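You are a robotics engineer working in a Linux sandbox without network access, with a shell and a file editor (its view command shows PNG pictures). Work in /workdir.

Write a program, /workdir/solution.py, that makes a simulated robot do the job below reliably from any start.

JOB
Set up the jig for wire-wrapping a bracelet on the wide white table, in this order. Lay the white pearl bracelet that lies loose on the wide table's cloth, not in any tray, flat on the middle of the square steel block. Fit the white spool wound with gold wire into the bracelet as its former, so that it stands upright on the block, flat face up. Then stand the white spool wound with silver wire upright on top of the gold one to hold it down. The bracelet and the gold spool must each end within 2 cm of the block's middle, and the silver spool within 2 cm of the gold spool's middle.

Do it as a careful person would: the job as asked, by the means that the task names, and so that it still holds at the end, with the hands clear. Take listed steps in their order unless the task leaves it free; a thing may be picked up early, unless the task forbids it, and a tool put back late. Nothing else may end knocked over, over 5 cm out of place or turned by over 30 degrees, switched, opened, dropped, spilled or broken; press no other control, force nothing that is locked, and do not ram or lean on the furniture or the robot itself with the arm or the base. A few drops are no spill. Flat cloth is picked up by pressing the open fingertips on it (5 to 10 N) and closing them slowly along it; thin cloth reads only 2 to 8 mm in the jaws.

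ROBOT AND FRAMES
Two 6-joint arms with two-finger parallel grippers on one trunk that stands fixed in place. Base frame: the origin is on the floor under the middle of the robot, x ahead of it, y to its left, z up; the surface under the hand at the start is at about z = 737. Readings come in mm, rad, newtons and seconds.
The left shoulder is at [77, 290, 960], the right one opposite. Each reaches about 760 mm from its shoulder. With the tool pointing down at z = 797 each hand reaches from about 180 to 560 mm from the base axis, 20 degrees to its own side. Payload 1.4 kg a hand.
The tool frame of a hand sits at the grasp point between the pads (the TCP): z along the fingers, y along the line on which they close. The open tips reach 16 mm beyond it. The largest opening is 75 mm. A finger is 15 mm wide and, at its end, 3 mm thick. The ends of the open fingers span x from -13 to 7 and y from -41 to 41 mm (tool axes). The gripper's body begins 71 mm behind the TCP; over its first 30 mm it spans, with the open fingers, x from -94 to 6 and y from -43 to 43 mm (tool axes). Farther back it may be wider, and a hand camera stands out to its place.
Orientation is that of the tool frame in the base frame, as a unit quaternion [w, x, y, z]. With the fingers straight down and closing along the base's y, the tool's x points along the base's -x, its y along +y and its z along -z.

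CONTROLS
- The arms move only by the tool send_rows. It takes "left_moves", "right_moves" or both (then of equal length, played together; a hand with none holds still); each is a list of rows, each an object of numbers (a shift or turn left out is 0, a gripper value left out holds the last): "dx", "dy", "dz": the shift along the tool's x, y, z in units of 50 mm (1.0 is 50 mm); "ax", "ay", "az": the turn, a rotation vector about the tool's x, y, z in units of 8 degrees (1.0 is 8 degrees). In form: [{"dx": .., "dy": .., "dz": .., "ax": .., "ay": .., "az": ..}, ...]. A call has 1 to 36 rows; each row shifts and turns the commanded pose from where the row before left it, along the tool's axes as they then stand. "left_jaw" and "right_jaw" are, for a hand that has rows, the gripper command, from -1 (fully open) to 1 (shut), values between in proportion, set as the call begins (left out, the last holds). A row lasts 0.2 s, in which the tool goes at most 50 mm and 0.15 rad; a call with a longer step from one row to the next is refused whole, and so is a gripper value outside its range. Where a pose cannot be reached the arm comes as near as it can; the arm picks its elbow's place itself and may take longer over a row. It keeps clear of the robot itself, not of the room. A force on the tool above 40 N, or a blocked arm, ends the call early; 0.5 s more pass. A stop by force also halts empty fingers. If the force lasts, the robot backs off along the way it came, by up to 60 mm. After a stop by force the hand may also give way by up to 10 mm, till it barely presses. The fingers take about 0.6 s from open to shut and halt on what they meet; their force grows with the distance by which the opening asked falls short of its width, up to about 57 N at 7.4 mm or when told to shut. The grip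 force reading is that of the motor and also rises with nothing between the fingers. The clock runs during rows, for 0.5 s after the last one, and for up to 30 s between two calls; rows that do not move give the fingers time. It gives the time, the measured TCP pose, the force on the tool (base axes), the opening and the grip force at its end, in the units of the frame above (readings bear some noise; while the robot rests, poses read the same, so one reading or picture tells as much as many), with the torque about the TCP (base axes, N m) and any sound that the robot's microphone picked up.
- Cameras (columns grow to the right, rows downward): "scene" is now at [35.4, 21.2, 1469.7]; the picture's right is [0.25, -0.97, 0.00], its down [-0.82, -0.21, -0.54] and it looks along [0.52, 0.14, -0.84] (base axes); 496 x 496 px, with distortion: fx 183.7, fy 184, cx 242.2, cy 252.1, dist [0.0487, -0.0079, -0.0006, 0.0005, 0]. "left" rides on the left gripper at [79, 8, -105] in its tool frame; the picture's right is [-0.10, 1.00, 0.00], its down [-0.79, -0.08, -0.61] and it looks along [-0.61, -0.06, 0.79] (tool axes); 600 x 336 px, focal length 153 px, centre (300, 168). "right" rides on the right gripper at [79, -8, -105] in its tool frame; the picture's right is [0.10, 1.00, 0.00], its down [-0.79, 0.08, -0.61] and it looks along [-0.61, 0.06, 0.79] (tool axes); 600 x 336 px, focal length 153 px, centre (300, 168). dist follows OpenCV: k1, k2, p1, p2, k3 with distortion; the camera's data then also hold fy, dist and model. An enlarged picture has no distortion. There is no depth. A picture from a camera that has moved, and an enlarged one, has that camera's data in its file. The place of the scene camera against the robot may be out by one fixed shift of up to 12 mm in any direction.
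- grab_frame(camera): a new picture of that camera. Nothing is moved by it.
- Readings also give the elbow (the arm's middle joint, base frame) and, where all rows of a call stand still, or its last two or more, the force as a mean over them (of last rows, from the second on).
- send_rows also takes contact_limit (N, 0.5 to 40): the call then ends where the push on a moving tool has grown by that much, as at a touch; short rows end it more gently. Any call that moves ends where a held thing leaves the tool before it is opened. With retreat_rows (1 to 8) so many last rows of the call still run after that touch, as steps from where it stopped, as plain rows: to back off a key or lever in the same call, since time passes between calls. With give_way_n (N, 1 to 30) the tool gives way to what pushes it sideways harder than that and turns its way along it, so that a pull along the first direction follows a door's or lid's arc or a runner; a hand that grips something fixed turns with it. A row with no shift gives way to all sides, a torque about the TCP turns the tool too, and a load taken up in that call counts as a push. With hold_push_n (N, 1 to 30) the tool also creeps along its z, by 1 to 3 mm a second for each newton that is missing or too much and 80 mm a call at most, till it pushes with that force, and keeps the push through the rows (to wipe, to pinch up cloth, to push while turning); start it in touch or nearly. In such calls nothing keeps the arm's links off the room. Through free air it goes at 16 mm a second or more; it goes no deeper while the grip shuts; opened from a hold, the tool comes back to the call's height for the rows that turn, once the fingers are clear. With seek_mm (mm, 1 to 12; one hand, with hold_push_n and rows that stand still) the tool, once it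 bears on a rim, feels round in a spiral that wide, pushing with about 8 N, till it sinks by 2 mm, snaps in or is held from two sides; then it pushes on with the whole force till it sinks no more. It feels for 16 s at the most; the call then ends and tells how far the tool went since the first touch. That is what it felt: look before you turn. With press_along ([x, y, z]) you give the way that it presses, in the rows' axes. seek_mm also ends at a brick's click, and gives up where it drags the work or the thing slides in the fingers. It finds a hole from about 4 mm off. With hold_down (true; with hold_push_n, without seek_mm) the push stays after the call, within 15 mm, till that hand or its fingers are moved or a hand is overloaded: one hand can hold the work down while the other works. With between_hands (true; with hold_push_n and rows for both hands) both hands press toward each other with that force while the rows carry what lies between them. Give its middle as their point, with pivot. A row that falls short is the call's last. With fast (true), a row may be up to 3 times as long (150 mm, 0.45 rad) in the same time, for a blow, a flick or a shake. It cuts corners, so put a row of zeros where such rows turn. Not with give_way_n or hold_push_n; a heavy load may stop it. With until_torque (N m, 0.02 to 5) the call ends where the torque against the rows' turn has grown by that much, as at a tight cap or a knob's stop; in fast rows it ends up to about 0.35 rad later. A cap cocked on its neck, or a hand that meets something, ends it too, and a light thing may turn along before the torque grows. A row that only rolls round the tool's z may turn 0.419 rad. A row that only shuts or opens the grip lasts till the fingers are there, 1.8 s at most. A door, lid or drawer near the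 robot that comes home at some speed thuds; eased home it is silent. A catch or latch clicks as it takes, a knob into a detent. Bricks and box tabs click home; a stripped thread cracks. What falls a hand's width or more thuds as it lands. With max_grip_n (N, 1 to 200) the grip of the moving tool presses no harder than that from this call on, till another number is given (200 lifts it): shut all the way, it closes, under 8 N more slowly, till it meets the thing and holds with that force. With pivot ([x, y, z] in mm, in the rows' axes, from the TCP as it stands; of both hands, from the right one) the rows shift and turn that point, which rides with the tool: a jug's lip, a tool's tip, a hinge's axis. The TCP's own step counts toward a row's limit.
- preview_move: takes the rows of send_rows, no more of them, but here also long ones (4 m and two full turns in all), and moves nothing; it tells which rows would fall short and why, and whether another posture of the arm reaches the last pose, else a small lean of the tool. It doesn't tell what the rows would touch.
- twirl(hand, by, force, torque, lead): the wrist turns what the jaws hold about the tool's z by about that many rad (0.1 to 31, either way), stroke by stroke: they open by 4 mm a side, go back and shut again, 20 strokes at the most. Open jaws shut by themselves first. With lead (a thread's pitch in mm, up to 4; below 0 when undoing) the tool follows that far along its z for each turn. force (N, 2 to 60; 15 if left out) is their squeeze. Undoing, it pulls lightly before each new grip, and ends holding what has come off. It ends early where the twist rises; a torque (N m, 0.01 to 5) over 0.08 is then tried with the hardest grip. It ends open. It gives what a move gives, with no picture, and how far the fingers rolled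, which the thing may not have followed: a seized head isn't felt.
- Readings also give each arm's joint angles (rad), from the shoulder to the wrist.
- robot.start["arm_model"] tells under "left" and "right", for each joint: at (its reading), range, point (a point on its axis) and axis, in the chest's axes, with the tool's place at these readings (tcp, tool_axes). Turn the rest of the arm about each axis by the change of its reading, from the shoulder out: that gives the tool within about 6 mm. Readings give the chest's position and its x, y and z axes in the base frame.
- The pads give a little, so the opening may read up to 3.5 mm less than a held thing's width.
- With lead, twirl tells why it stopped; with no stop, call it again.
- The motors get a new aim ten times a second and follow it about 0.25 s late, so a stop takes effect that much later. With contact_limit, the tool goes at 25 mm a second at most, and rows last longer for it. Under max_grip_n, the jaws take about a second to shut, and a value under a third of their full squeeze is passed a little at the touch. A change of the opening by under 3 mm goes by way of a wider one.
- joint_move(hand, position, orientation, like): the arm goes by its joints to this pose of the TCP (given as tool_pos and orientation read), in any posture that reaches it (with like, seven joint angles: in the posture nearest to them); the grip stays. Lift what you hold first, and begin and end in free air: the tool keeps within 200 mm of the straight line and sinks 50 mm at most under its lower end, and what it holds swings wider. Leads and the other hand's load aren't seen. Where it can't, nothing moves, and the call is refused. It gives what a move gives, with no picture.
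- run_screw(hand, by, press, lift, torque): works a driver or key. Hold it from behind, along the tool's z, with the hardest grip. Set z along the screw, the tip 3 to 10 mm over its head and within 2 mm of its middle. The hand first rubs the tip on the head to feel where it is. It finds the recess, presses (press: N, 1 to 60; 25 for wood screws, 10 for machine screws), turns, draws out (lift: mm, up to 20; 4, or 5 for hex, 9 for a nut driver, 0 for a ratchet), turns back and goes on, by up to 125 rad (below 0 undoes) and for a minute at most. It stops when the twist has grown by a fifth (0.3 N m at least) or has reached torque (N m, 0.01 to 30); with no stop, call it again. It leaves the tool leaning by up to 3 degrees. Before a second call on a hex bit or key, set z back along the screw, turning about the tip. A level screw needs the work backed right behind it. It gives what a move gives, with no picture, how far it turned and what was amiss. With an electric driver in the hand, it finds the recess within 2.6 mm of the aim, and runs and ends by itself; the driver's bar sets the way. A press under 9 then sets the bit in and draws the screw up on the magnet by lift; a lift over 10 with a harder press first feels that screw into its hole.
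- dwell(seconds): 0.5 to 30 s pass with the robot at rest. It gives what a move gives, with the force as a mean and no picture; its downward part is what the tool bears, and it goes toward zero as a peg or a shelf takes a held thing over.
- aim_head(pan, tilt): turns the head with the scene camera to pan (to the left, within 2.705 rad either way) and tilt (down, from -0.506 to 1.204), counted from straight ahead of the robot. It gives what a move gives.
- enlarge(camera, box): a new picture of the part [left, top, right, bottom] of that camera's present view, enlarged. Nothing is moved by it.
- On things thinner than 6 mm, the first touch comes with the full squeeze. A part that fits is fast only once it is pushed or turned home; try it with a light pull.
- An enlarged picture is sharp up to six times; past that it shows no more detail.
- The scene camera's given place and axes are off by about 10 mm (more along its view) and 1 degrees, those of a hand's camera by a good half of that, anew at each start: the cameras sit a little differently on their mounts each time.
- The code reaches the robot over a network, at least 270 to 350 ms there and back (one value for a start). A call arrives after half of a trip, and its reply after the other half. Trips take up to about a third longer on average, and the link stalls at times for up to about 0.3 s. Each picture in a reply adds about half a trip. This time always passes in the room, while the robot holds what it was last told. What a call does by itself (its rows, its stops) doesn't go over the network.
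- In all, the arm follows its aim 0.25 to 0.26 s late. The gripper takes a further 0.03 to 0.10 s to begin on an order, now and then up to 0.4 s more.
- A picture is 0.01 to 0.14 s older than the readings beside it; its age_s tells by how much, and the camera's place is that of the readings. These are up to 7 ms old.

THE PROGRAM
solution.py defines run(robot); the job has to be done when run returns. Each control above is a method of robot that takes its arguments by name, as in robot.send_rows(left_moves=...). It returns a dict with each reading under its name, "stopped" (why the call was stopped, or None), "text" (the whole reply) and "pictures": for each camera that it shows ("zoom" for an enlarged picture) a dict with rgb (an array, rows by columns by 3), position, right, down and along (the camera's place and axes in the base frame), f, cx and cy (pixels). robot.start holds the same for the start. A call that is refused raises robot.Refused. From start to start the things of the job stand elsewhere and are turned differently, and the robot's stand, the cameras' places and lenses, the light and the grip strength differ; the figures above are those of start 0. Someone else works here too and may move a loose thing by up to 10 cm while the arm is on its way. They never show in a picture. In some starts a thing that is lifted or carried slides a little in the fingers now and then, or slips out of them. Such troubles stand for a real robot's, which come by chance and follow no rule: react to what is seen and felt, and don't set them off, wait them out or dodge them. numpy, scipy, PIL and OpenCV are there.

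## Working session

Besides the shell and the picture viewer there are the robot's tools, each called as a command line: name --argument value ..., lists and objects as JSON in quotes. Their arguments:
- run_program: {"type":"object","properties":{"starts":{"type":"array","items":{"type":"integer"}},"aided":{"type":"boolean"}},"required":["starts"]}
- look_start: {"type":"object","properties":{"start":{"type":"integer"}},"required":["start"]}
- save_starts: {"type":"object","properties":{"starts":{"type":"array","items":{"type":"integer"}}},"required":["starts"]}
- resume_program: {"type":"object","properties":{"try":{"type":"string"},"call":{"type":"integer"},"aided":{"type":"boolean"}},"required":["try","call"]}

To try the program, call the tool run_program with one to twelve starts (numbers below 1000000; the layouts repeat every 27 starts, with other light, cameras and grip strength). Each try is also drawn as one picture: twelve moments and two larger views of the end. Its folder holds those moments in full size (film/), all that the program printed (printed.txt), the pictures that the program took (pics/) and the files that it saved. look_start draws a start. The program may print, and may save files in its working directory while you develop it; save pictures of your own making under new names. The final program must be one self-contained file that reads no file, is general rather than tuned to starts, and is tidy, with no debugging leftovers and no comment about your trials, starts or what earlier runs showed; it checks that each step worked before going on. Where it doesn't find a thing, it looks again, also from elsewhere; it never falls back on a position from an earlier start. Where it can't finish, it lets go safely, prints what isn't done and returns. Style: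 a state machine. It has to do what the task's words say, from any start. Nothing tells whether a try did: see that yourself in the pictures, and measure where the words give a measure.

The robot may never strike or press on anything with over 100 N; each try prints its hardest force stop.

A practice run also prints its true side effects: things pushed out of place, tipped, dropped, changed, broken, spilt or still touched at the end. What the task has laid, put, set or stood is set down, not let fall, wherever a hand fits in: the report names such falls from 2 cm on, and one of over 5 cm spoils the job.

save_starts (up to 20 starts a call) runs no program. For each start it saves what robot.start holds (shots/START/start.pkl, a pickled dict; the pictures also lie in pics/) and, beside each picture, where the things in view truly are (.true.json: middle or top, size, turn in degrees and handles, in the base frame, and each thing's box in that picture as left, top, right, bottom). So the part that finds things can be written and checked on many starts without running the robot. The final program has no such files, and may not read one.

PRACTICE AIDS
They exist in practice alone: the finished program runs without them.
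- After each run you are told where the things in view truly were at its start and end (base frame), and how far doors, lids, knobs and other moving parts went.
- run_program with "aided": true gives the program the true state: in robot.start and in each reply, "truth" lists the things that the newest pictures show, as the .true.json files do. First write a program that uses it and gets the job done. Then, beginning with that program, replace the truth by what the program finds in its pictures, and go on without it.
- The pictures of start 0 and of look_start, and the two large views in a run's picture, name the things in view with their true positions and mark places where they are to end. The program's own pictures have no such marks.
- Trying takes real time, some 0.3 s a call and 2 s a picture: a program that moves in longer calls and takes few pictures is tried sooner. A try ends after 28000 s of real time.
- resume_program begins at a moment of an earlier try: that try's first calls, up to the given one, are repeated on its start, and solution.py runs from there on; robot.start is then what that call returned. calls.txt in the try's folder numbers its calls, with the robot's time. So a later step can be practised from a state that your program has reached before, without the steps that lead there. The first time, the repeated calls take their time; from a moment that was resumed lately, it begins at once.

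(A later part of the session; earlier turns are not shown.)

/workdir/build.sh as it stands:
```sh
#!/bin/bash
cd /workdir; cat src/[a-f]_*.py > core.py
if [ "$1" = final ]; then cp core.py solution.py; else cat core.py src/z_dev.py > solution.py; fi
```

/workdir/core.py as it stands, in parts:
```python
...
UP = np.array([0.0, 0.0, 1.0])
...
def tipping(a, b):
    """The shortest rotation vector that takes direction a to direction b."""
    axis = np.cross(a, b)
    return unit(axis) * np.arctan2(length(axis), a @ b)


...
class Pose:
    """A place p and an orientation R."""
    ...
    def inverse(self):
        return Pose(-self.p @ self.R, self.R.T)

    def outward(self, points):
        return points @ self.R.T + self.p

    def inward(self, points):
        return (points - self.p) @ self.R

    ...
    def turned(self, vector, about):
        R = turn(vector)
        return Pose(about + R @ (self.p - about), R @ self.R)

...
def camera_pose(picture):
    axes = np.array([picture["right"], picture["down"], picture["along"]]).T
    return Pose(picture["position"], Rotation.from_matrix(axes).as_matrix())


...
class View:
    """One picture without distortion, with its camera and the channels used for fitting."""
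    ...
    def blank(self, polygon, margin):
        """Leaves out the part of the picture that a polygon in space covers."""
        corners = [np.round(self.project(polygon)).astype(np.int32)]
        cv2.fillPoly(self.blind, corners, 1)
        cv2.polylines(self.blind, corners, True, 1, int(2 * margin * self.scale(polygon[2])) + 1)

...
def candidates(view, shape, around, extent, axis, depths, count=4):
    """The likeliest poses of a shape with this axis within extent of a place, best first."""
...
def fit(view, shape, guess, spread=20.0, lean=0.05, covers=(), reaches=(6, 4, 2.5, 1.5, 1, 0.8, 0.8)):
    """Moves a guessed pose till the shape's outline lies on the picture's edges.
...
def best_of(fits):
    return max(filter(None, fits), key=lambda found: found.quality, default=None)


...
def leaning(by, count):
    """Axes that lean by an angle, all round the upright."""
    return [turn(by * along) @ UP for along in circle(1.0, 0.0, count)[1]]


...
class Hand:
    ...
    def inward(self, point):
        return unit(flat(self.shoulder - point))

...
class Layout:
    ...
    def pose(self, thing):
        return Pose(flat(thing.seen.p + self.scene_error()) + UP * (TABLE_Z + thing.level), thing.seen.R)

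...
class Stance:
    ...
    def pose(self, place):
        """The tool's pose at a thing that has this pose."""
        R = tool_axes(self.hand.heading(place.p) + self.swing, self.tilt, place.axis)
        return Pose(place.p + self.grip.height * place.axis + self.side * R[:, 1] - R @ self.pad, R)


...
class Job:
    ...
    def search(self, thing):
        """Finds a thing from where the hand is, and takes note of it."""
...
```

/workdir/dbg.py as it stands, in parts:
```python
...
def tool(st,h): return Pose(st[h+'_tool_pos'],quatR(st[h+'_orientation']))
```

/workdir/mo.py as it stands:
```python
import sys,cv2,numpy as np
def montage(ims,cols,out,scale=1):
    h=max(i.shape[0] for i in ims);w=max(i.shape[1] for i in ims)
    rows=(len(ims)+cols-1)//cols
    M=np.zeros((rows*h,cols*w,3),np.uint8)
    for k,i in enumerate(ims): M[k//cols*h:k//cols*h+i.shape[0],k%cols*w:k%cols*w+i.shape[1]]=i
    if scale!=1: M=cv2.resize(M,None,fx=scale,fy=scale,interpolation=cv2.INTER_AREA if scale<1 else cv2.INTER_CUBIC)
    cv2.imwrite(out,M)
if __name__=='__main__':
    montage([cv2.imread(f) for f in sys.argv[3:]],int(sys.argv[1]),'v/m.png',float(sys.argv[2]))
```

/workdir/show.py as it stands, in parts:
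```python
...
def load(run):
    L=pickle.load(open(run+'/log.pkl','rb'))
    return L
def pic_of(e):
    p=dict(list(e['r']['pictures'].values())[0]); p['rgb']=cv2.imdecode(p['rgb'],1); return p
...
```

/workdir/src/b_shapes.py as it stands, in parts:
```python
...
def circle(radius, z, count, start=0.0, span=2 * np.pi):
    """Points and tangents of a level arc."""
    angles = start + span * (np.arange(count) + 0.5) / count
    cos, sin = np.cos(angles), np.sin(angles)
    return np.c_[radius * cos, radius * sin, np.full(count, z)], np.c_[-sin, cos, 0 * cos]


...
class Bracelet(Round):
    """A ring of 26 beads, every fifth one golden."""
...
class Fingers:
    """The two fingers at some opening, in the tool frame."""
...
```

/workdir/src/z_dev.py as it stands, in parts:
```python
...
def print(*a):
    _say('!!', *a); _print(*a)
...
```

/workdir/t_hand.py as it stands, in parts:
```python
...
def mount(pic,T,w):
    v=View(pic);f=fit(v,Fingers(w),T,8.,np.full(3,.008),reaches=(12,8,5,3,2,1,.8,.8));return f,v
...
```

```bash
cd /workdir && cat src/f_job.py
```

```text
# ---------------------------------------------------------------- the job

HAND_DEPTHS = (0.88, 0.94, 1.0, 1.06, 1.12)   # a thing's possible distance, as a share of the guess
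NEAR_DEPTHS = (0.95, 1.0, 1.05)
ASLANT = leaning(0.42, 8)                     # axes of a thing that leans on the block's edge
CARRY_CLEARANCE = 14.0
# The gold spool's low edge comes in this far beyond the bracelet's near side and meets it at most
# this high. It is then turned by these steps, while its lean is eased to this.
HOOK_RUN, HOOK_HEIGHT, EASING_DIP = 5.0, 6.3, 0.08
TWISTS = TWIST_RANGE / 5 * np.array([0] + [-1] * 5 + [1] * 10)
MOST_ROUNDS, MOST_SETBACKS, MOST_HOOK_TRIES = 40, 16, 6


class Job:
    """The state machine. Each state is a method that returns the next state.

    survey, choose, approach, descend, grasp, lift, carry, align, lower (or insert), release and
    inspect follow each other once for each thing. A state that fails leads to recover.
    """

    def __init__(self, robot):
        self.robot = robot
        self.failures = (Setback, robot.Refused)
        self.hands = [Hand(robot, "left"), Hand(robot, "right")]
        self.layout = Layout()
        self.rounds = self.setbacks = self.hook_tries = 0
        self.thing = None        # the thing being moved
        self.stance = None       # how it is taken
        self.spot = None         # a place where it is set down, if it does not go to its seat
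        self.target = None       # pose of what the hand is steering to, in its readings' frame
        self.in_hand = None      # pose of the held thing in the tool frame

    def run(self):
        state = self.survey
        while state:
            try:
                state = state()
            except self.failures as setback:
                print(f"{state.__name__}: {setback}")
                self.setbacks += 1
                state = self.recover if self.setbacks < MOST_SETBACKS + 3 else self.let_go

    @property
    def hand(self):
        return self.stance.hand

    # ---- finding the things on the table

    def survey(self):
        layout = self.layout
        if not layout.pending() or self.setbacks >= MOST_SETBACKS:
            return self.finish
        for hand in self.hands:
            hand.go_home()
        self.robot.aim_head(pan=0.0, tilt=1.0)
        picture = self.robot.grab_frame(camera="scene")["pictures"]["scene"]
        views = []
        for tile in TILES:
            box = box_round(picture, camera_pose(picture), tile, 230.0)
            views.append(View(self.robot.enlarge(camera="scene", box=box)["pictures"]["zoom"]))
        for thing in layout.to_survey():
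            fits = [find(view, thing.shape, tile, TILE_EXTENT, [UP], spread=(15, 15, 1), lean=0.01)
                    for view, tile in zip(views, TILES)]
            if thing.disturbed:
                last = flat(thing.seen.p) + UP * TABLE_Z
                view = views[np.argmin(np.linalg.norm(TILES - last, axis=1))]
                fits.append(find(view, thing.shape, last, 80.0, ASLANT, spread=(15, 15, 1), lean=0.2))
            found = best_of(fits)
            if found:
                layout.note_from_scene(thing, found.pose)
            else:
                self.scan(thing)
        return self.choose

    def scan(self, thing):
        """Looks for a thing with the hands' cameras, from above each part of the table."""
        for tile in TILES:
            hand = min(self.hands, key=lambda hand: length(hand.shoulder - tile))
            hand.move(hand.drawn_in(Pose(tile + [-50, 0, 180], tool_axes(0.0, 0.25))), step=40.0)
            found = find(hand.look(tile, 200.0), thing.shape, tile, TILE_EXTENT, [hand.up], HAND_DEPTHS)
            hand.go_home()
            if found:
                self.layout.note(thing, hand.to_true(found.pose))
                return
        raise Setback(f"the {thing.name} is not to be found")

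    # ---- choosing what to move, where to and how

    def goal(self):
        if self.spot is not None:
            return Pose(self.spot)
        return Pose(flat(self.layout.pose(self.thing.seat).p) + UP * (TABLE_Z + self.thing.seat_level))

    def dip(self):
        return self.thing.dip if self.spot is None else 0.0

    def easiest(self, hands, source, goal, dip):
        planner = Planner(self.layout, self.thing)
        return min((planner.best(hand, source, goal, dip) for hand in hands), key=lambda way: way[0])

    def choose(self):
        """Takes the next step's thing to its seat, by way of a free spot if no hand reaches both."""
        layout = self.layout
        self.rounds += 1
        if self.rounds > MOST_ROUNDS or self.setbacks >= MOST_SETBACKS:
            return self.finish
        hindrance = layout.in_the_way()
        self.thing, self.spot = hindrance or layout.pending()[0], None
        source, spot = layout.pose(self.thing), Pose(layout.free_spot(self.thing))
        cost, self.stance = self.easiest(self.hands, source, self.goal(), self.dip())
        if hindrance or cost > 0.5:
            first, stance = self.easiest(self.hands, source, spot, 0.0)
            second = self.easiest(self.hands, spot, self.goal(), self.dip())[0]
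            if hindrance or max(first, second) < cost - 0.1:
                self.spot, self.stance = spot.p, stance
        return self.approach

    # ---- measuring things with a hand's camera

    def search(self, thing):
        """Finds a thing from where the hand is, and takes note of it."""
        hand, layout = self.hand, self.layout
        place = hand.from_true(layout.pose(thing))
        spools = [other for other in layout.stack()[2:] if thing is layout.bracelet]
        covers = [(other.shape, hand.from_true(layout.pose(other))) for other in spools]
        for extent in (45.0, 140.0):
            view = hand.look(place.p + UP * thing.shape.face / 2, extent + thing.shape.radius / 2)
            if self.in_hand:
                view.blank_thing(self.thing.shape, self.held())
            if thing.disturbed:
                found = find(view, thing.shape, place.p, extent, [hand.up, place.axis] + ASLANT,
                             (0.76, 0.82) + HAND_DEPTHS + (1.18,), lean=0.2)
            else:
                found = find(view, thing.shape, place.p, extent, [hand.up], HAND_DEPTHS, covers=covers)
            if found:
                self.learn_from(thing, found.pose)
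                layout.note_first_sight(thing, hand.to_true(found.pose))
                return found.pose
        thing.lost = True
        raise Setback(f"the {hand.side} hand does not see the {thing.name}")

    def learn_from(self, thing, pose):
        """A thing that lies as it should tells the table's height and the upright."""
        hand = self.hand
        if thing.disturbed:
            thing.level = max(0.0, pose.p[2] - hand.table)
        else:
            hand.table, hand.up = pose.p[2] - thing.level, unit(hand.up + 2 * pose.axis)

    def track(self, view, thing, covers=()):
        """Renews the pose of the target, which should be about where it was."""
        pose = self.target
        found = (refit(view, thing.shape, pose, 6.0, 0.03, covers)
                 or find(view, thing.shape, pose.p, 25.0, [pose.axis], NEAR_DEPTHS, covers=covers))
        if not found:
            raise Setback(f"the {thing.name} is no longer where it was seen")
        self.learn_from(thing, found.pose)
        self.target = found.pose

    def see_target(self):
        middle = self.target.p + self.target.axis * self.thing.shape.height / 2
        self.track(self.hand.look(middle, 48.0), self.thing)

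    def held(self):
        return self.hand.pose @ self.in_hand

    def see_held(self, view=None, covers=()):
        shape, pose = self.thing.shape, self.held()
        view = view or self.hand.look(pose.p + pose.axis * shape.height / 2, 50.0)
        found = (refit(view, shape, pose, 4.0, 0.08, covers)
                 or find(view, shape, pose.p, 20.0, [pose.axis] + ASLANT, NEAR_DEPTHS, lean=0.2))
        if not found:
            raise Setback(f"the {self.thing.name} is not seen in the hand")
        self.in_hand = self.hand.pose.inverse() @ found.pose

    def see_both(self):
        """Renews the poses of the held thing and its seat from one picture."""
        thing, seat = self.thing, self.thing.seat
        middle = (self.held().p + self.target.p) / 2 + UP * thing.shape.height / 3
        view = self.hand.look(middle, seat.shape.radius + length(self.held().p - self.target.p) / 2 + 3)
        self.see_held(view, [(seat.shape, self.target)] if seat is self.layout.bracelet else [])
        inside = [(spool.shape, self.target) for spool in self.layout.stack()[2:]]
        self.track(view, seat, [(thing.shape, self.held())] + inside)
        self.layout.note(seat, self.hand.to_true(self.target))

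    # ---- taking a thing

    def hover(self, pose):
        """Brings the open hand to a pose over the table, with the other one out of its way."""
        hand = self.hand
        for other in self.hands:
            if other is not hand:
                other.go_home()
        hand.rise(hand.table + 100)
        hand.move(hand.drawn_in(pose), step=40.0, **{hand.side + "_jaw": -1.0})
        if not hand.calibrated:
            hand.calibrate()

    def approach(self):
        hand, thing, layout = self.hand, self.thing, self.layout
        expected = layout.pose(thing)
        self.hover(self.stance.pose(hand.from_true(expected)).shifted(UP * 90))
        self.target = self.search(thing)
        if length(layout.pose(thing).p - expected.p) > 45:
            return self.choose
        self.stance = self.easiest([hand], layout.pose(thing), self.goal(), self.dip())[1]
        return self.descend

    def descend(self):
        hand, thing, stance = self.hand, self.thing, self.stance
        pose = stance.pose(self.target)
        hand.move(hand.drawn_in(pose.shifted(UP * 80)), hand.drawn_in(pose.shifted(UP * 35), FULL_SPAN - 5),
                  **{hand.side + "_jaw": 1 - 2 * thing.grip.opening / FULL_OPENING})
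        self.see_target()
        hand.move(hand.drawn_in(hand.command.turned(turn_vector(stance.pose(self.target).R @ hand.pose.R.T),
                                                    hand.pose.p), FULL_SPAN - 2))
        for height in thing.grip.stages:
            hand.steer(stance.pad, stance.pose(self.target).outward(stance.pad) + height * hand.up, 1.5)
            self.see_target()
        return self.grasp

    def grasp(self):
        hand, thing, grip = self.hand, self.thing, self.thing.grip
        self.layout.note(thing, hand.to_true(self.target))
        self.in_hand = hand.pose.inverse() @ self.target
        hand.set_opening(0.0, grip.force)
        if not self.is_holding():
            raise Setback(f"the fingers missed the {thing.name}")
        self.see_held()
        self.hook_tries = 0
        return self.lift

    def is_holding(self):
        least, most = self.thing.grip.held
        return least < self.hand.opening < most

    # ---- carrying it

    def holding_pose(self, place):
        """The tool's pose that holds the thing ready to go down, its underside centred on a place."""
        hand, held = self.hand, self.held()
        pose = hand.pose.turned(tipping(held.axis, hand.up), held.p)
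        facing = np.arctan2(-pose.R[0, 1], pose.R[1, 1])
        pose = pose.turned(hand.up * (hand.heading(place) + self.stance.swing - facing), held.p)
        return pose.turned(tipping(hand.up, hand.dipped(place, self.dip())), held.p).shifted(place - held.p)

    def droop(self):
        """How far the held thing's lowest edge is below the middle of its underside."""
        return self.thing.shape.radius * np.sin(angle(self.held().axis, self.hand.up))

    def hoist(self, height):
        """Raises the held thing till its lowest edge is about that far over the table."""
        hand = self.hand
        for _ in range(3):
            lacking = hand.table + height - self.held().p[2] + self.droop()
            if lacking > 4:
                hand.move(hand.drawn_in(hand.command.shifted(UP * lacking), FULL_SPAN - 3), step=10.0)

    def ferry(self, goal):
        """Takes the held thing to over a place, no higher than what it has to pass."""
        hand, start = self.hand, self.held().p
        path = start + np.linspace(0, 1, 30)[:, None] * flat(goal - start)
        relief = self.layout.relief(self.thing, self.thing.shape.radius + 25)(path)
        heights = CARRY_CLEARANCE + np.maximum.accumulate(np.maximum(relief, Spool.height))
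        for height in np.unique(heights):
            self.hoist(height)
            end = flat(path[heights == height][-1]) + UP * (hand.table + height + 4)
            hand.move(hand.drawn_in(self.holding_pose(end), FULL_SPAN - 5), step=20.0)

    def lift(self):
        self.hoist(max(self.thing.level, Spool.height) + CARRY_CLEARANCE)
        self.see_held()
        return self.carry if self.spot is None else self.put_aside

    def carry(self):
        hand, seat = self.hand, self.thing.seat
        for _ in range(3):
            self.ferry(self.goal().p)
            self.see_held()
            self.target = self.search(seat)
            if hand.overreach(self.holding_pose(self.seat_point() + UP * 10)) > 25:
                raise Setback(f"the {seat.name} is out of reach with this grip")
            if length(flat(self.target.p - self.held().p)) < 25:
                break
        return self.align

    # ---- putting it down

    def seat_point(self):
        """Where the middle of the held thing's underside is to go."""
        thing, target = self.thing, self.target
        if self.spot is not None:
            return target.p
        return target.p + target.axis * (thing.seat_level - thing.seat.level)

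    def offset(self):
        """From the seat to the held thing's underside: sideways as a vector, and the height."""
        offset = self.held().p - self.seat_point()
        height = offset @ self.target.axis
        return offset - height * self.target.axis, height

    def align(self):
        """Brings the held thing to just over its seat, at the lean with which it goes down."""
        hand, thing = self.hand, self.thing
        self.see_both()
        run = HOOK_RUN if thing.dip else 0.0
        beyond = -run * hand.inward(self.target.p)
        lean = tipping(self.held().axis, hand.dipped(self.target.p, thing.dip))
        aside, above = self.offset()
        pose = hand.command.turned(lean, self.held().p).shifted(beyond - aside + UP * min(0, 22 - above))
        hand.move(hand.drawn_in(pose, FULL_SPAN - 2), step=10.0)
        for extra in (7.0, 0.0, 0.0) if thing.dip else (7.0, 1.0):
            self.see_both()
            height = HOOK_HEIGHT + self.droop() + run * hand.slope(self.in_hand.p) + extra
            hand.steer(self.in_hand.p, self.seat_point() + beyond + height * hand.up, 1.0 if run else 2.0)
        return self.hook if thing.dip else self.lower

    def touch_down(self):
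        """Sinks till the held thing bears on what is under it."""
        hand = self.hand
        for _ in range(14):
            hand.nudge(self.in_hand.p, down=2.5)
            gap = self.offset()[1] - self.droop()
            if hand.lag() > (BEARING_LAG if gap < 1.0 else PRESSING_LAG):
                break
        hand.relax()

    def lower(self):
        self.see_both()
        self.touch_down()
        return self.release

    def hook(self):
        """The spool's low edge catches inside the bracelet and draws it along, which centres the two."""
        hand = self.hand
        self.see_both()
        start, inward = self.target.p, hand.inward(self.target.p)
        for pull in (3.0 * inward - self.offset()[0], 2.0 * inward, 2.0 * inward, 2.0 * inward):
            hand.nudge(self.in_hand.p, pull)
            self.see_both()
            if self.offset()[0] @ inward > 2.0:
                return self.unhook
            if (self.target.p - start) @ inward > 1.0:
                break
        return self.ease_in

    def ease_in(self):
        """The fit is snug: the spool bears lightly and is turned to and fro till it slips in."""
        hand = self.hand
        inward, draw = hand.inward(self.target.p), 0.0
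        for twist in TWISTS:
            held, before = self.held(), self.target.p
            righting = tipping(held.axis, hand.dipped(held.p, EASING_DIP))
            pose = hand.command.turned(twist * held.axis + 0.3 * righting, held.p)
            if twist and hand.span(pose) < FULL_SPAN - 1:
                hand.move(pose)
            for _ in range(6):
                down = 2.0 if hand.lag() < BEARING_LAG - 1 else 0.0
                if down or draw:
                    hand.nudge(self.in_hand.p, (draw + 0.2 * down) * inward, down)
                draw = 0.0
            self.see_both()
            aside, above = self.offset()
            if above + self.droop() < Bracelet.height - 1.8:
                return self.centre
            if aside @ inward > 2.5:
                break
            draw = 0.8 if (self.target.p - before) @ inward < 0.5 else 0.0
        return self.unhook

    def centre(self):
        """Slides the spool, with the bracelet round it, to the middle of the block."""
        hand = self.hand
        for _ in range(4):
            self.touch_down()
            self.see_both()
            wanted = flat(hand.from_true(self.layout.pose(self.layout.block)).p - self.target.p)
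            if length(wanted) < 4.0:
                break
            held = self.held()
            pose = hand.command.turned(tipping(held.axis, hand.up), held.p)
            pose = pose.shifted(wanted - UP * (self.offset()[1] + 4.0))
            hand.move(hand.drawn_in(pose, FULL_SPAN - 2), step=3.0)
        return self.release if self.offset()[1] + self.droop() < Bracelet.height - 1.0 else self.unhook

    def unhook(self):
        self.hook_tries += 1
        if self.hook_tries >= MOST_HOOK_TRIES:
            raise Setback("the gold spool does not go into the bracelet")
        self.hand.relax()
        self.hoist(self.thing.seat_level + 18)
        return self.align

    def put_aside(self):
        hand = self.hand
        self.ferry(self.spot)
        self.target = hand.from_true(Pose(self.spot))
        hand.steer(self.in_hand.p, self.target.p + (12 + self.droop()) * hand.up, 3.0)
        self.touch_down()
        return self.release

    def release(self):
        hand, thing = self.hand, self.thing
        self.layout.note(thing, hand.to_true(self.held().with_axis(hand.up)))
        hand.set_opening(thing.grip.opening)
        self.in_hand = None
        thing.placed = self.spot is None
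        self.layout.doubtful |= thing.placed
        thing.level = thing.seat_level if thing.placed else self.spot[2] - TABLE_Z
        thing.disturbed = not thing.placed and thing.level > 3
        hand.rise(hand.pose.p[2] + 55)
        return self.inspect if thing.placed else self.revisit

    # ---- checking the stack

    def measure_stack(self):
        """The poses of the block, the bracelet and the top spool; None for one that is not seen."""
        hand, layout = self.hand, self.layout
        stack = layout.stack()
        guesses = {thing: hand.from_true(layout.pose(thing)) for thing in stack}
        view = hand.look(guesses[layout.bracelet].p + UP * 8, 80.0)
        poses = {}
        for thing in stack[2:][-1:] + [layout.bracelet, layout.block]:
            shape, guess = thing.shape, guesses[thing]
            covers = [(other.shape, guesses[other]) for other in stack[1:] if other is not thing]
            found = best_of([refit(view, shape, guess, 6.0, 0.15, covers),
                             find(view, shape, guess.p, 25.0, [hand.up], NEAR_DEPTHS, 10.0, 0.15, covers)])
            poses[thing] = found and found.pose
            guesses[thing] = poses[thing] or guess
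        return poses

    def inspect(self):
        """Measures the stack, again from farther back if it seems amiss, and undoes what is amiss."""
        hand, layout = self.hand, self.layout
        poses = self.measure_stack()
        if layout.fault(poses):
            hand.move(hand.drawn_in(hand.command.shifted(25 * hand.inward(hand.pose.p) + 20 * UP)))
            poses = self.measure_stack()
        fault, layout.doubtful = layout.fault(poses), False
        for thing, pose in poses.items():
            if pose:
                layout.note(thing, hand.to_true(pose))
        if not fault:
            return self.survey
        print(f"inspect: the {fault.name} is not as it should be")
        self.setbacks += 1
        layout.undo(fault)
        for thing, pose in poses.items():
            thing.lost = not pose and not thing.placed
        return self.survey

    def revisit(self):
        """Brings the empty hand over the stack, which may have been disturbed."""
        layout, hand = self.layout, self.hand
        if not layout.bracelet.placed or not (layout.doubtful or layout.bracelet.lost):
            return self.survey
        top = hand.from_true(layout.pose(layout.stack()[-1]))
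        self.hover(Pose(top.p + UP * 80, tool_axes(hand.heading(top.p), 0.45)))
        return self.inspect

    # ---- when a step has failed

    def recover(self):
        """Puts back what is still held, or looks where it has got to."""
        if not self.stance:
            return self.survey
        hand, thing, layout = self.hand, self.thing, self.layout
        hand.relax()
        if not self.in_hand:
            return self.revisit
        layout.doubtful = True
        if self.is_holding():
            self.spot = layout.pose(thing).p
            return self.put_aside
        layout.note(thing, hand.to_true(self.held().with_axis(hand.up)))
        thing.level = layout.ground(thing)
        self.in_hand, thing.disturbed = None, True
        hand.set_opening(thing.grip.opening)
        hand.rise(hand.table + 100)
        with suppress(Setback):
            self.search(thing)
        return self.revisit

    def let_go(self):
        """The last resort: sets down what is held just where it is."""
        if self.in_hand:
            with suppress(*self.failures):
                for _ in range(40):
                    if self.hand.lag() < PRESSING_LAG:
                        self.hand.nudge(self.in_hand.p, down=4.0)
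            with suppress(*self.failures):
                self.hand.set_opening(self.thing.grip.opening)
        return self.finish

    def finish(self):
        for hand in self.hands:
            with suppress(*self.failures):
                hand.go_home()
        names = [thing.name for thing in self.layout.pending()]
        print("Not done: placing the " + ", the ".join(names) + "." if names else "The jig is set up.")


def run(robot):
    Job(robot).run()
```

```bash
cd /workdir && cat src/z_dev.py && cat tr.py sm.py ins.py show.py && ls runs | tail -30 && nproc
```

```text
# ================= development recorder
import pickle as _pickle, traceback as _tb
np.set_printoptions(precision=1, suppress=True, linewidth=200)
_LOG, _TXT = [], []
def _say(*a): _TXT.append(' '.join(str(x) for x in a))
class _Rec:
    def __init__(s, r): s._r = r; s.start = r.start; s.Refused = r.Refused; s.n = 0
    def __getattr__(s, name):
        f = getattr(s._r, name)
        def call(**k):
            r = f(**k); s.n += 1; _LOG.append(dict(n=s.n, call=name, args=k, r=r, fits=[]))
            return r
        return call
_move = Hand.move
def _m(self, *p, **k):
    b = self.pose.p
    try: _move(self, *p, **k)
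    finally:
        r = _LOG[-1]['r']
        _say(f"   {_LOG[-1]['n']} mv {self.side[0]} t{r['t']} p", self.pose.p, 'd', self.pose.p - b, 'lag', self.pose.p - self.command.p, 'F', r[self.side + '_force'], 'w', self.opening, r[self.side + '_gripper_force'], f'span {self.span(self.command):.0f}', r['stopped'] or '', [l for l in r['text'].split('\n') if 'sound' in l or 'hear' in l] or '')
Hand.move = _m
_fit = fit
def fit(view, shape, guess, *a, **k):
    f = _fit(view, shape, guess, *a, **k)
    e = [e for e in _LOG if e['call'] == 'enlarge'][-1]
    e['cam'] = (view.camera.p, view.camera.R)
    e['fits'].append((type(shape).__name__, getattr(shape, 'golden', None) is True, f.pose.p, f.pose.R, f.quality, f.seen, guess.p, guess.R))
    return f
def _wrap(name, after=None):
    g = getattr(Job, name)
    def w(self, *a, **k):
        if not after: _say('==', name, self.thing.name if self.thing else '')
        r = g(self, *a, **k)
        if after: after(self, r, *a)
        return r
    w.__name__ = name; setattr(Job, name, w)
def _lean(a, b): return np.degrees(tipping(a, b))[:2]
def _q():
    e = [e for e in _LOG if e['call'] == 'enlarge'][-1]
    return f"{e['n']} " + ' '.join(f'{f[0][:2]}{f[4]:.2f}/{f[5]:.1f}' for f in e['fits'][-5:])
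for _n in 'survey approach descend grasp lift carry align hook ease_in centre unhook lower put_aside release recover revisit inspect finish let_go'.split():
    if hasattr(Job, _n): _wrap(_n)
_wrap('choose', lambda s, r: s.thing and _say('choose', s.thing.name, s.hand.side, 'tilt', round(np.degrees(s.stance.tilt)), 'swing', round(np.degrees(s.stance.swing)), s.stance.side, 'spot', s.spot, [s.layout.pose(t).p[:2] for t in s.layout.things], s.layout.scene_error()))
_wrap('search', lambda s, r, t, *a: _say('  search', t.name, r.p, 'lean', _lean(UP, r.axis), _q(), 'mount', s.hand.mount.p - s.hand.told_mount.p))
_wrap('track', lambda s, r, v, t, *a: _say('  track', t.name, s.target.p, 'lean', _lean(UP, s.target.axis), _q()))
_wrap('see_held', lambda s, r, *a: _say('  held', s.in_hand.p, 'lean', _lean(s.hand.up, s.held().axis), _q()))
_wrap('see_both', lambda s, r, *a: _rel(s, 'G' if s.thing.dip else 'OFF'))
def _stack(s, poses):
    t = ' '.join(f"{th.name[:5]} " + (f"{(poses[th.seat].inverse() @ p).p - UP * (th.seat_level - th.seat.level)} {np.degrees(angle(p.axis, poses[th.seat].axis)):.1f}" if p and th.seat and poses[th.seat] else ('ok' if p else 'NONE')) for th, p in poses.items())
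    e = [e for e in _LOG if e['call'] == 'enlarge'][-1]; b = {}
    for f in e['fits']: b[f[0][:2]] = max(b.get(f[0][:2], 0), f[4])
    _say('  REL', t, e['n'], ' '.join(f'{k}{v:.2f}' for k, v in b.items()))
_wrap('measure_stack', _stack)
_nfs = Layout.note_from_scene
def _n2(s, t, p):
    _nfs(s, t, p); e = [e for e in _LOG if e['call'] == 'enlarge'][-1]
    q = sorted([(f[4], length(flat(f[2] - p.p))) for f in e['fits'] if f[0] == type(t.shape).__name__ and f[1] == (getattr(t.shape, 'golden', None) is True)], reverse=True)
    _say('  scene', t.name, p.p[:2], f"q {max([a for a, d in q if d < 15] + [0]):.2f} other {max([a for a, d in q if d >= 15] + [0]):.2f}")
Layout.note_from_scene = _n2
_print = print
def print(*a):
    _say('!!', *a); _print(*a)
def run(robot):
    _pickle.dump(robot.start, open('start.pkl', 'wb'))
    try: Job(_Rec(robot)).run()
    except Exception: print(_tb.format_exc())
    _dump()
def _dump():
    open('trace.txt', 'w').write('\n'.join(_TXT) + '\n')
    for e in _LOG:
        for p in e['r'].get('pictures', {}).values(): p['rgb'] = cv2.imencode('.png', p['rgb'])[1]
    _pickle.dump(_LOG, open('log.pkl', 'wb'))
def _truth():
    e = [e for e in _LOG if e['call'] == 'enlarge'][-1]; T = e['r'].get('truth')
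    if not T: return None
    T = T['things'] if isinstance(T, dict) else T
    ring = [t for t in T if t['name'] == 'pearl bracelet']; sp = [t for t in T if t['name'] == 'wire spool']
    if not ring or not sp: return None
    r = np.array(ring[0]['centre']); s = min(sp, key=lambda t: length(np.array(t['centre']) - r))
    return r, np.array(s['centre']), s['tilt'], ring[0]['tilt'], (s['yaw'] - ring[0]['yaw']) % 30, ring[0]['yaw']
def _rel(s, tag='INS'):
    inward = s.hand.inward(s.target.p); side = np.cross(UP, inward); aside, above = s.offset()
    lean = s.held().axis - s.target.axis; lag = s.hand.pose.p - s.hand.command.p
    txt = f"  {tag} out {-aside @ inward:.1f} lat {aside @ side:.1f} h {above:.1f} lean {np.degrees(lean @ inward):.1f} {np.degrees(lean @ side):.1f} lag {-lag @ inward:.0f} {lag @ side:.0f} {lag[2]:.0f} ring {-(s.target.p - s.hand.shoulder) @ inward:.1f}"
    t = _truth() if tag == 'G' else None
    if t:
        d = t[1] - 13 * unit(UP + flat(lean)) - t[0] + 4 * UP
        txt += f" | T {-d @ inward:.1f} {d @ side:.1f} {d[2]:.0f} tilt {t[2]} {t[3]} rel {t[4]:.0f} ry {t[5]:.0f}"
    _say(txt)
# usage: tr.py RUN from to [regex]   lines by call number
import sys,glob,re
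run=glob.glob('runs/'+sys.argv[1])[0]; a,b=int(sys.argv[2]),int(sys.argv[3]); pat=sys.argv[4] if len(sys.argv)>4 else '.'
n=0
for l in open(run+'/trace.txt'):
    m=re.match(r'\s+(\d+) mv',l) or re.search(r'\] (\d+) [A-Z]',l)
    if m: n=int(m.group(1))
    if a<=n<=b and re.search(pat,l):
        l=re.sub(r'\s+',' ',l).replace('[ ','[').replace(' ]',']').replace('array','').strip()
        l=re.sub(r' t[\d.]+ ',' ',l); l=re.sub(r' span \d+','',l) if not re.search(r'span 5[01]',l) else l
        l=l.replace('bracelet','ring').replace(' spool','').replace('steel ','')
        print(l[:200])
# usage: sm.py RUNGLOB [regex]  one compact summary per run
import sys,glob,re
for run in sorted(glob.glob('runs/'+sys.argv[1]),key=lambda r:int(r.split('start')[-1])):
    print('##',run[5:])
    for l in open(run+'/trace.txt'):
        if re.search(sys.argv[2] if len(sys.argv)>2 else 'REL|!!|unhook|^choose',l):
            l=re.sub(r'\s+',' ',l).replace('[ ','[').replace(' ]',']').replace('array','').strip()
            l=l.replace('bracelet','ring').replace(' spool','').replace('steel ok','').replace('brace','ring')
            if l.startswith('choose'): l=l.split(' [(')[0].replace(' spot None','')
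            print(' ',l[:170])
# compact insertion traces
import sys,glob,re
for run in sorted(glob.glob('runs/'+sys.argv[1]),key=lambda r:int(r.split('start')[-1])):
    print('##',run[5:]); out=''; st=''; n=0
    for l in open(run+'/trace.txt'):
        m=re.match(r'\s+(\d+) mv',l)
        if m: n=int(m.group(1))
        if l.startswith('=='):
            st=l.split()[1]
            if st in('hook','ease_in','centre','unhook'): out+=f' {st.upper()}'+(f'@{n}' if st=='hook' else '')
            if st in('release','unhook','recover') and out: print(out); out=''
        elif ' G out' in l and st in('hook','ease_in','centre'):
            v=l.split(); g=lambda k,i=1:v[v.index(k)+i]
            if out.startswith(' HOOK') and '(' not in out: r0=float(g('ring'))
            out+=f" ({float(g('out')):.0f} {g('h')} {float(g('lean')):.0f}° d{r0-float(g('ring')):.0f} w{g('lag')}"+(f" r{g('rel')}" if 'rel' in v else '')+')'
        elif re.search('!!|REL gold',l): print('   ',re.sub(r'\s+',' ',l).replace('[ ','[')[:130])
# usage: show.py RUN cols scale n1 n2 ...   (call numbers of enlarge; 'all' for all)
import sys
from dbg import *
def load(run):
    L=pickle.load(open(run+'/log.pkl','rb'))
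    return L
def pic_of(e):
    p=dict(list(e['r']['pictures'].values())[0]); p['rgb']=cv2.imdecode(p['rgb'],1); return p
SH=dict(Bracelet=lambda g:Bracelet(),Spool=lambda g:Spool(g),Block=lambda g:Block())
def image(e,overlay=True,last=2):
    p=pic_of(e)
    if e['call']!='enlarge': return label(p['rgb'][...,::-1].copy(),str(e['n']))
    v=View(p)
    if 'cam' in e: v.camera=Pose(*e['cam'])
    best={}
    for f in e['fits']:
        if f[0] in SH and ((f[0],f[1]) not in best or f[4]>=best[f[0],f[1]][4]): best[f[0],f[1]]=f
    items=[(SH[f[0]](f[1]),Pose(f[2],f[3])) for f in best.values()] if overlay else []
    return label(draw(p,v,items),f"{e['n']} "+' '.join(f'{f[0][:2]}{f[4]:.2f}' for f in best.values()))
if __name__=='__main__':
    import glob
    run=glob.glob('runs/'+sys.argv[1])[0]; L=load(run)
    ov=True; a=sys.argv[4:]
    if a[0]=='raw': ov=False;a=a[1:]
    ns=[e['n'] for e in L if e['call']=='enlarge'] if a[0]=='all' else [int(x) for x in a]
    montage([image(e,ov) for e in L if e['n'] in ns],int(sys.argv[2]),'v/m.png',float(sys.argv[3]))
006_start4
006_start40
006_start8
007_start3
008_start0
008_start3
009_start0
009_start3
009_start7
010_start0
010_start3
011_start5
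012_start0
012_start3
013_start0
013_start3
014_start0
014_start3
014_start5
015_start0
015_start3
015_start5
015_start6
016_start5
017_start5
018_start3
019_start3
020_start5
021_start3
021_start5
2
```

```bash
cd /workdir && ./build.sh && python3 show.py '015_start0' 2 1.0 39 42 44 48 && python3 tr.py 015_start0 30 60 'held|track|search|=='
```

```text
track ring [537.4 -48. 745.8] lean [1. 2.6] 30 Br0.54/0.9
track ring [538. -49. 745.5] lean [0.9 2.7] 35 Br0.50/0.9
track ring [538.3 -49.3 745.6] lean [0.8 2.9] 37 Br0.51/0.8
== grasp ring
held [-1.5 34. 16.4] lean [5.6 2.3] 39 Br0.25/0.8
== lift ring
held [-1.7 34.3 16.9] lean [5.8 3.7] 42 Br0.22/0.8
== carry ring
held [-1.1 33.7 15.7] lean [0.8 0.6] 44 Br0.26/0.8
search block [405.4 -74.8 743.3] lean [0.6 2.6] 45 Bl0.83/0.7 Bl0.28/0.6 Bl0.62/0.7 Bl0.34/0.7 mount [4.3 3.3 4.5]
== align ring
held [-0.9 33.8 15.9] lean [1.7 0.9] 46 Br0.21/0.8
track block [405.2 -74.6 743.3] lean [1.1 2.8] 46 Br0.21/0.8 Bl0.83/0.8
held [-0.8 33.4 15.5] lean [-0.2 -0.6] 48 Br0.23/0.8
track block [405.6 -75.8 743.2] lean [1.2 3.] 48 Br0.23/0.8 Bl0.82/0.8
held [-1. 33.4 15.6] lean [-0.3 0.2] 53 Br0.24/0.7
track block [406.5 -76.4 743.3] lean [0.9 2.7] 53 Br0.24/0.7 Bl0.81/0.8
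== lower ring
held [-0.9 33.6 15.9] lean [-1.2 0.9] 59 Br0.21/0.8
track block [407.3 -77.2 742.4] lean [1.5 2.2] 59 Br0.21/0.8 Bl0.75/0.8
```

View /workdir/v/m.png

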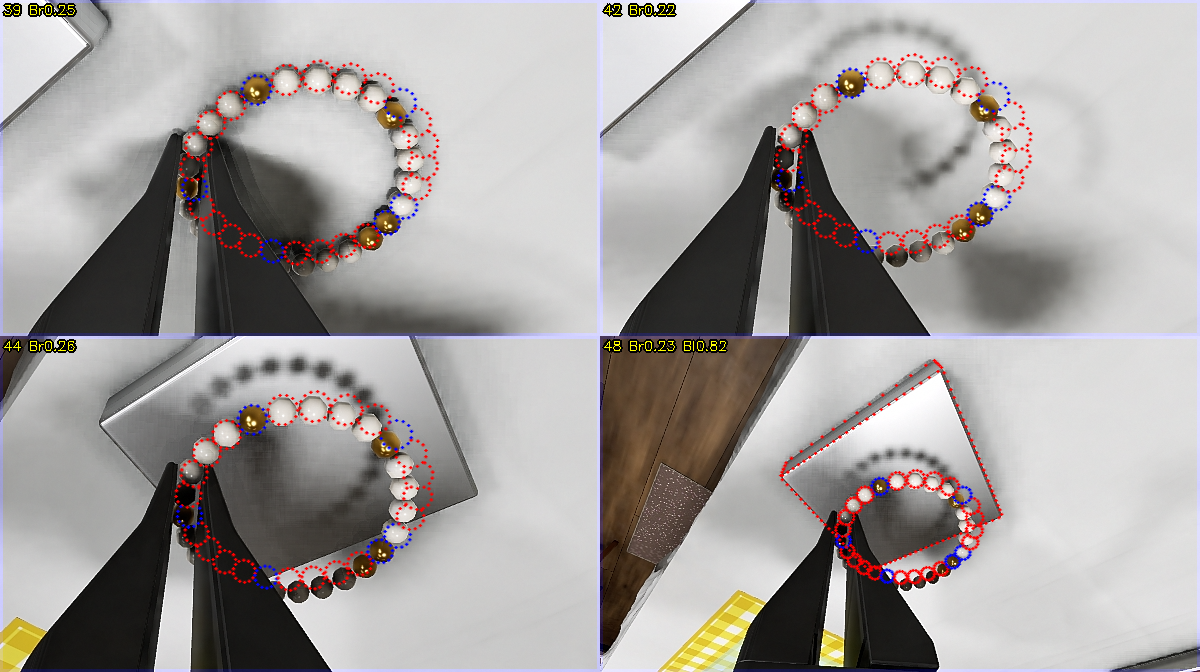

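```bash
cd /workdir && cat dbg.py | head -40; grep -h "held" runs/01[0-5]*/trace.txt | grep -o "Br0\.[0-9]*/[0-9.]*$" | sort | uniq -c | awk '{printf "%s:%s ", $2,$1}'; echo; for r in runs/01[0-5]*; do echo $r $(grep "held" $r/trace.txt | grep -o "Br0\.[0-9]*/[0-9.]*$" | cut -c3-6 | head -8); done
```

```text
import pickle,cv2,numpy as np,time
from core import *
from mo import montage
from lib0 import quatR
np.set_printoptions(precision=1,suppress=True,linewidth=170)
def draw(pic,view,items,zoom=1,crop=None,size=None):
    im=pic['rgb'][...,::-1].copy()
    im[view.blind>0,0]=np.minimum(255,im[view.blind>0,0].astype(int)+50)
    o=np.zeros(2)
    if crop is not None:
        c=view.project(crop[0]);h=int(crop[1]*view.scale(crop[0]));o=np.round(c-h)
        im=cv2.warpAffine(im,np.array([[1,0,-o[0]],[0,1,-o[1]]],float),(2*h,2*h));zoom=size/(2*h)
    im=cv2.resize(im,None,fx=zoom,fy=zoom,interpolation=cv2.INTER_CUBIC)
    for shape,pose in items:
        ol=shape.outline(pose.inward(view.camera.p),False)
        for (u,v),ch in zip((view.project(pose.outward(ol.points))-o+.5)*zoom-.5,ol.channel):
            cv2.circle(im,(int(u*8),int(v*8)),8,(255,0,0) if ch else (0,0,255),-1,cv2.LINE_AA,3)
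    return im
def label(im,t):
    cv2.putText(im,t,(3,14),0,.45,(0,0,0),3);cv2.putText(im,t,(3,14),0,.45,(0,255,255),1);return im
def tool(st,h): return Pose(st[h+'_tool_pos'],quatR(st[h+'_orientation']))
Br0.21/0.8:2 Br0.22/0.8:1 Br0.23/0.8:1 Br0.24/0.7:1 Br0.25/0.8:1 Br0.26/0.8:1 Br0.30/0.7:1 Br0.30/0.9:1 Br0.32/0.9:1 Br0.35/0.7:1 Br0.36/0.8:2 Br0.37/0.8:1 Br0.37/0.9:1 Br0.39/0.9:2 Br0.41/0.9:1 Br0.42/0.8:1 Br0.43/0.7:3 Br0.43/0.8:2 Br0.44/0.7:1 Br0.44/0.8:3 Br0.44/0.9:1 Br0.45/0.8:4 Br0.46/0.8:2 Br0.47/0.8:1 Br0.48/0.8:2 Br0.50/0.7:1 Br0.50/0.8:2 Br0.56/0.8:1 
runs/010_start0
runs/010_start3
runs/011_start5
runs/012_start0
runs/012_start3
runs/013_start0
runs/013_start3
runs/014_start0
runs/014_start3
runs/014_start5
runs/015_start0 0.25 0.22 0.26 0.21 0.23 0.24 0.21
runs/015_start3 0.44 0.30 0.41 0.32 0.37 0.39 0.39
runs/015_start5 0.50 0.50 0.45 0.36 0.46 0.44 0.47 0.48
runs/015_start6 0.50 0.30 0.43 0.35 0.43 0.43 0.44
```

```bash
cd /workdir && cat > t_held.py <<'EOF'
import sys,glob,re
from show import *
from scipy.spatial.transform import Rotation
def view_of(L,i,side):
    e=L[i]; v=View(pic_of(e)); told=v.camera; v.camera=Pose(*e['cam'])
    return v,told
for g in sys.argv[1:]:
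  for run in sorted(glob.glob('runs/'+g)):
    L=load(run); st=pickle.load(open(run+'/start.pkl','rb'))
    ns=[int(m.group(1)) for l in open(run+'/trace.txt') if 'held' in l for m in [re.search(r'\] (\d+) .*Br[0-9./]*$',l)] if m]
    for n in ns[:5]:
        i=n-1; e=L[i]; side=e['args']['camera']
        v,told=view_of(L,i,side)
        tool0=tool(st,side); mount=tool0.inverse()@camera_pose(st['pictures'][side]); T=told@mount.inverse()
        op=[x['r'][side+'_grip_width'] for x in L[:i] if side+'_grip_width' in x['r']][-1]
        for f in Fingers(op).both: v.blank(T.outward(f),1.5)
        f0=[f for f in e['fits'] if f[0]=='Bracelet'][0]; guess=Pose(f0[6],f0[7])
        B=Bracelet(); t=time.time()
        a=fit(v,B,guess,4.0,0.08)
        b=fit(v,B,guess,6.0,0.2)
        b2=fit(v,B,a.pose,6.0,0.2)
        fits=[fit(v,B,g,15.,0.2) for ax in [guess.axis]+leaning(0.42,8) for g in candidates(v,B,guess.p,20.,ax,(0.95,1,1.05))]
        c=best_of(fits); t1=time.time()
        ds=[fit(v,B,guess.turned(0.2*al,guess.p),6.0,0.2) for al in circle(1.,0.,6)[1]]
        d=best_of(ds)
        def s(f): return f"{f.quality:.2f} {T.inward(f.pose.p)} {np.degrees(tipping(UP,f.pose.axis))[:2]}"
        print(run[5:],n,s(a),'|',f'{b.quality:.2f} {b2.quality:.2f}','|',s(c),'|',s(d),f'{t1-t:.1f} {time.time()-t1:.1f}')
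EOF
python3 t_held.py '015*'
```

```text
Traceback (most recent call last):
  File "/workdir/t_held.py", line 9, in <module>
    L=load(run); st=pickle.load(open(run+'/start.pkl','rb'))
                                ~~~~^^^^^^^^^^^^^^^^^^^^^^^
FileNotFoundError: [Errno 2] No such file or directory: 'runs/015_start0/start.pkl'
```

```bash
cd /workdir && ls runs/015_start0 shots/0 && sed -i "s#open(run+'/start.pkl','rb')#open(run+'/start.pkl' if os.path.exists(run+'/start.pkl') else 'shots/'+run.split('start')[-1]+'/start.pkl','rb')#; s/^import sys,glob,re/import sys,glob,re,os/" t_held.py && python3 t_held.py '015*'
```

```text
runs/015_start0:
calls.txt
film
film.png
log.pkl
pics
printed.txt
solution.py
trace.txt

shots/0:
pics
start.pkl
015_start0 39 0.25 [-1.5 34.  16.4] [6.4 5.1] | 0.25 0.25 | 0.55 [-5.  31.5 15.9] [1.5 2.5] | 0.25 [-1.2 33.9 16.2] [7.1 5.2] 0.9 0.1
015_start0 42 0.22 [-1.7 34.3 16.9] [6.6 6.5] | 0.22 0.21 | 0.47 [-5.2 31.7 16.3] [1.4 4. ] | 0.24 [-5.3 34.4 21.6] [10.8  2.6] 1.2 0.1
015_start0 44 0.26 [-1.1 33.7 15.7] [1.7 3.4] | 0.26 0.26 | 0.48 [-5.3 31.8 16.3] [-4.8  0.6] | 0.45 [-6.1 32.6 18.4] [-2.2 -1.1] 1.2 0.1
015_start0 46 0.21 [-0.9 33.8 15.9] [2.4 3.6] | 0.21 0.21 | 0.45 [-5.6 32.  17.4] [-4.2 -0.3] | 0.45 [-5.5 31.9 17.1] [-4.5 -0.1] 1.1 0.1
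015_start0 48 0.23 [-0.8 33.4 15.5] [0.8 2.2] | 0.23 0.23 | 0.46 [-5.6 31.9 17.2] [-5.4 -1.7] | 0.46 [-5.6 31.9 17.2] [-5.3 -1.7] 1.1 0.1
015_start3 37 0.44 [ 7.3 32.3 17.8] [ 0.7 -2.3] | 0.44 0.43 | 0.43 [ 7.2 32.4 17.9] [ 0.6 -2.3] | 0.44 [ 7.2 32.3 17.9] [ 0.7 -2.3] 1.1 0.1
015_start3 40 0.30 [ 7.  32.3 17.6] [3.8 0.4] | 0.30 0.30 | 0.29 [ 7.  32.4 17.7] [3.8 0.4] | 0.30 [ 7.  32.3 17.7] [3.8 0.4] 1.1 0.1
015_start3 42 0.41 [ 7.  32.5 17.9] [ 0.7 -2.8] | 0.41 0.41 | 0.42 [ 7.  32.4 17.8] [ 0.6 -2.7] | 0.41 [ 7.  32.5 17.9] [ 0.7 -2.8] 0.9 0.1
015_start3 44 0.32 [ 7.  32.8 18.1] [ 0.9 -3.1] | 0.32 0.32 | 0.31 [ 7.1 32.8 18.3] [ 1.1 -2.9] | 0.32 [ 7.  32.8 18.1] [ 0.8 -3.2] 0.9 0.1
015_start3 46 0.37 [ 6.9 32.7 18.1] [ 1.3 -2.3] | 0.37 0.37 | 0.36 [ 7.  32.8 18.1] [ 1.4 -2.2] | 0.37 [ 6.9 32.8 18.1] [ 1.3 -2.3] 0.9 0.1
015_start5 33 0.50 [-2.1 31.9 15.9] [-2.2 -1.1] | 0.50 0.50 | 0.51 [-2.1 32.  15.9] [-2.5 -1.2] | 0.50 [-2.1 31.9 15.9] [-2.1 -1. ] 1.2 0.1
015_start5 36 0.50 [-2.4 32.4 17. ] [-0.6  1.1] | 0.50 0.50 | 0.51 [-2.5 32.4 17. ] [-0.7  1.3] | 0.51 [-2.4 32.4 17. ] [-0.7  1.2] 1.2 0.1
015_start5 38 0.45 [-1.9 31.9 15.7] [-1.8 -1. ] | 0.45 0.45 | 0.45 [-2.  32.  15.6] [-2.1 -0.9] | 0.46 [-1.9 31.9 15.6] [-1.8 -0.9] 1.2 0.1
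015_start5 40 0.36 [-2.2 32.2 17. ] [-2.1 -0.6] | 0.35 0.35 | 0.36 [-2.2 32.2 17. ] [-2.2 -0.5] | 0.36 [-2.2 32.2 17. ] [-2.1 -0.6] 1.1 0.1
015_start5 42 0.46 [-1.6 31.7 15.5] [-1.1 -0.9] | 0.46 0.46 | 0.46 [-1.7 31.7 15.6] [-1.2 -0.9] | 0.46 [-1.7 31.7 15.6] [-1.2 -0.9] 1.0 0.1
015_start6 44 0.50 [ -5.1 -32.1  17.9] [0.3 3.6] | 0.50 0.50 | 0.50 [ -5.1 -32.1  17.9] [0.2 3.7] | 0.50 [ -5.  -32.1  17.8] [0.2 3.7] 1.1 0.1
015_start6 47 0.30 [ -5.2 -32.2  17.3] [-1.1  5.2] | 0.30 0.29 | 0.31 [ -4.1 -31.3  15. ] [-2.5  6.5] | 0.31 [ -4.2 -31.3  15.2] [-2.5  6.3] 1.0 0.1
015_start6 49 0.43 [ -5.4 -32.3  17.5] [1.  2.4] | 0.43 0.44 | 0.44 [ -5.4 -32.3  17.5] [1.1 2.6] | 0.44 [ -5.4 -32.3  17.5] [1.  2.4] 1.0 0.1
015_start6 51 0.35 [ -5.3 -32.3  17.5] [0.7 2.1] | 0.35 0.35 | 0.35 [ -5.2 -32.3  17.6] [0.5 1.9] | 0.35 [ -5.2 -32.3  17.6] [0.4 1.7] 1.0 0.1
015_start6 53 0.43 [ -5.3 -32.4  17.7] [0.5 3.1] | 0.43 0.43 | 0.43 [ -5.3 -32.4  17.6] [0.5 3.4] | 0.43 [ -5.3 -32.4  17.6] [0.5 3.3] 1.0 0.1
```

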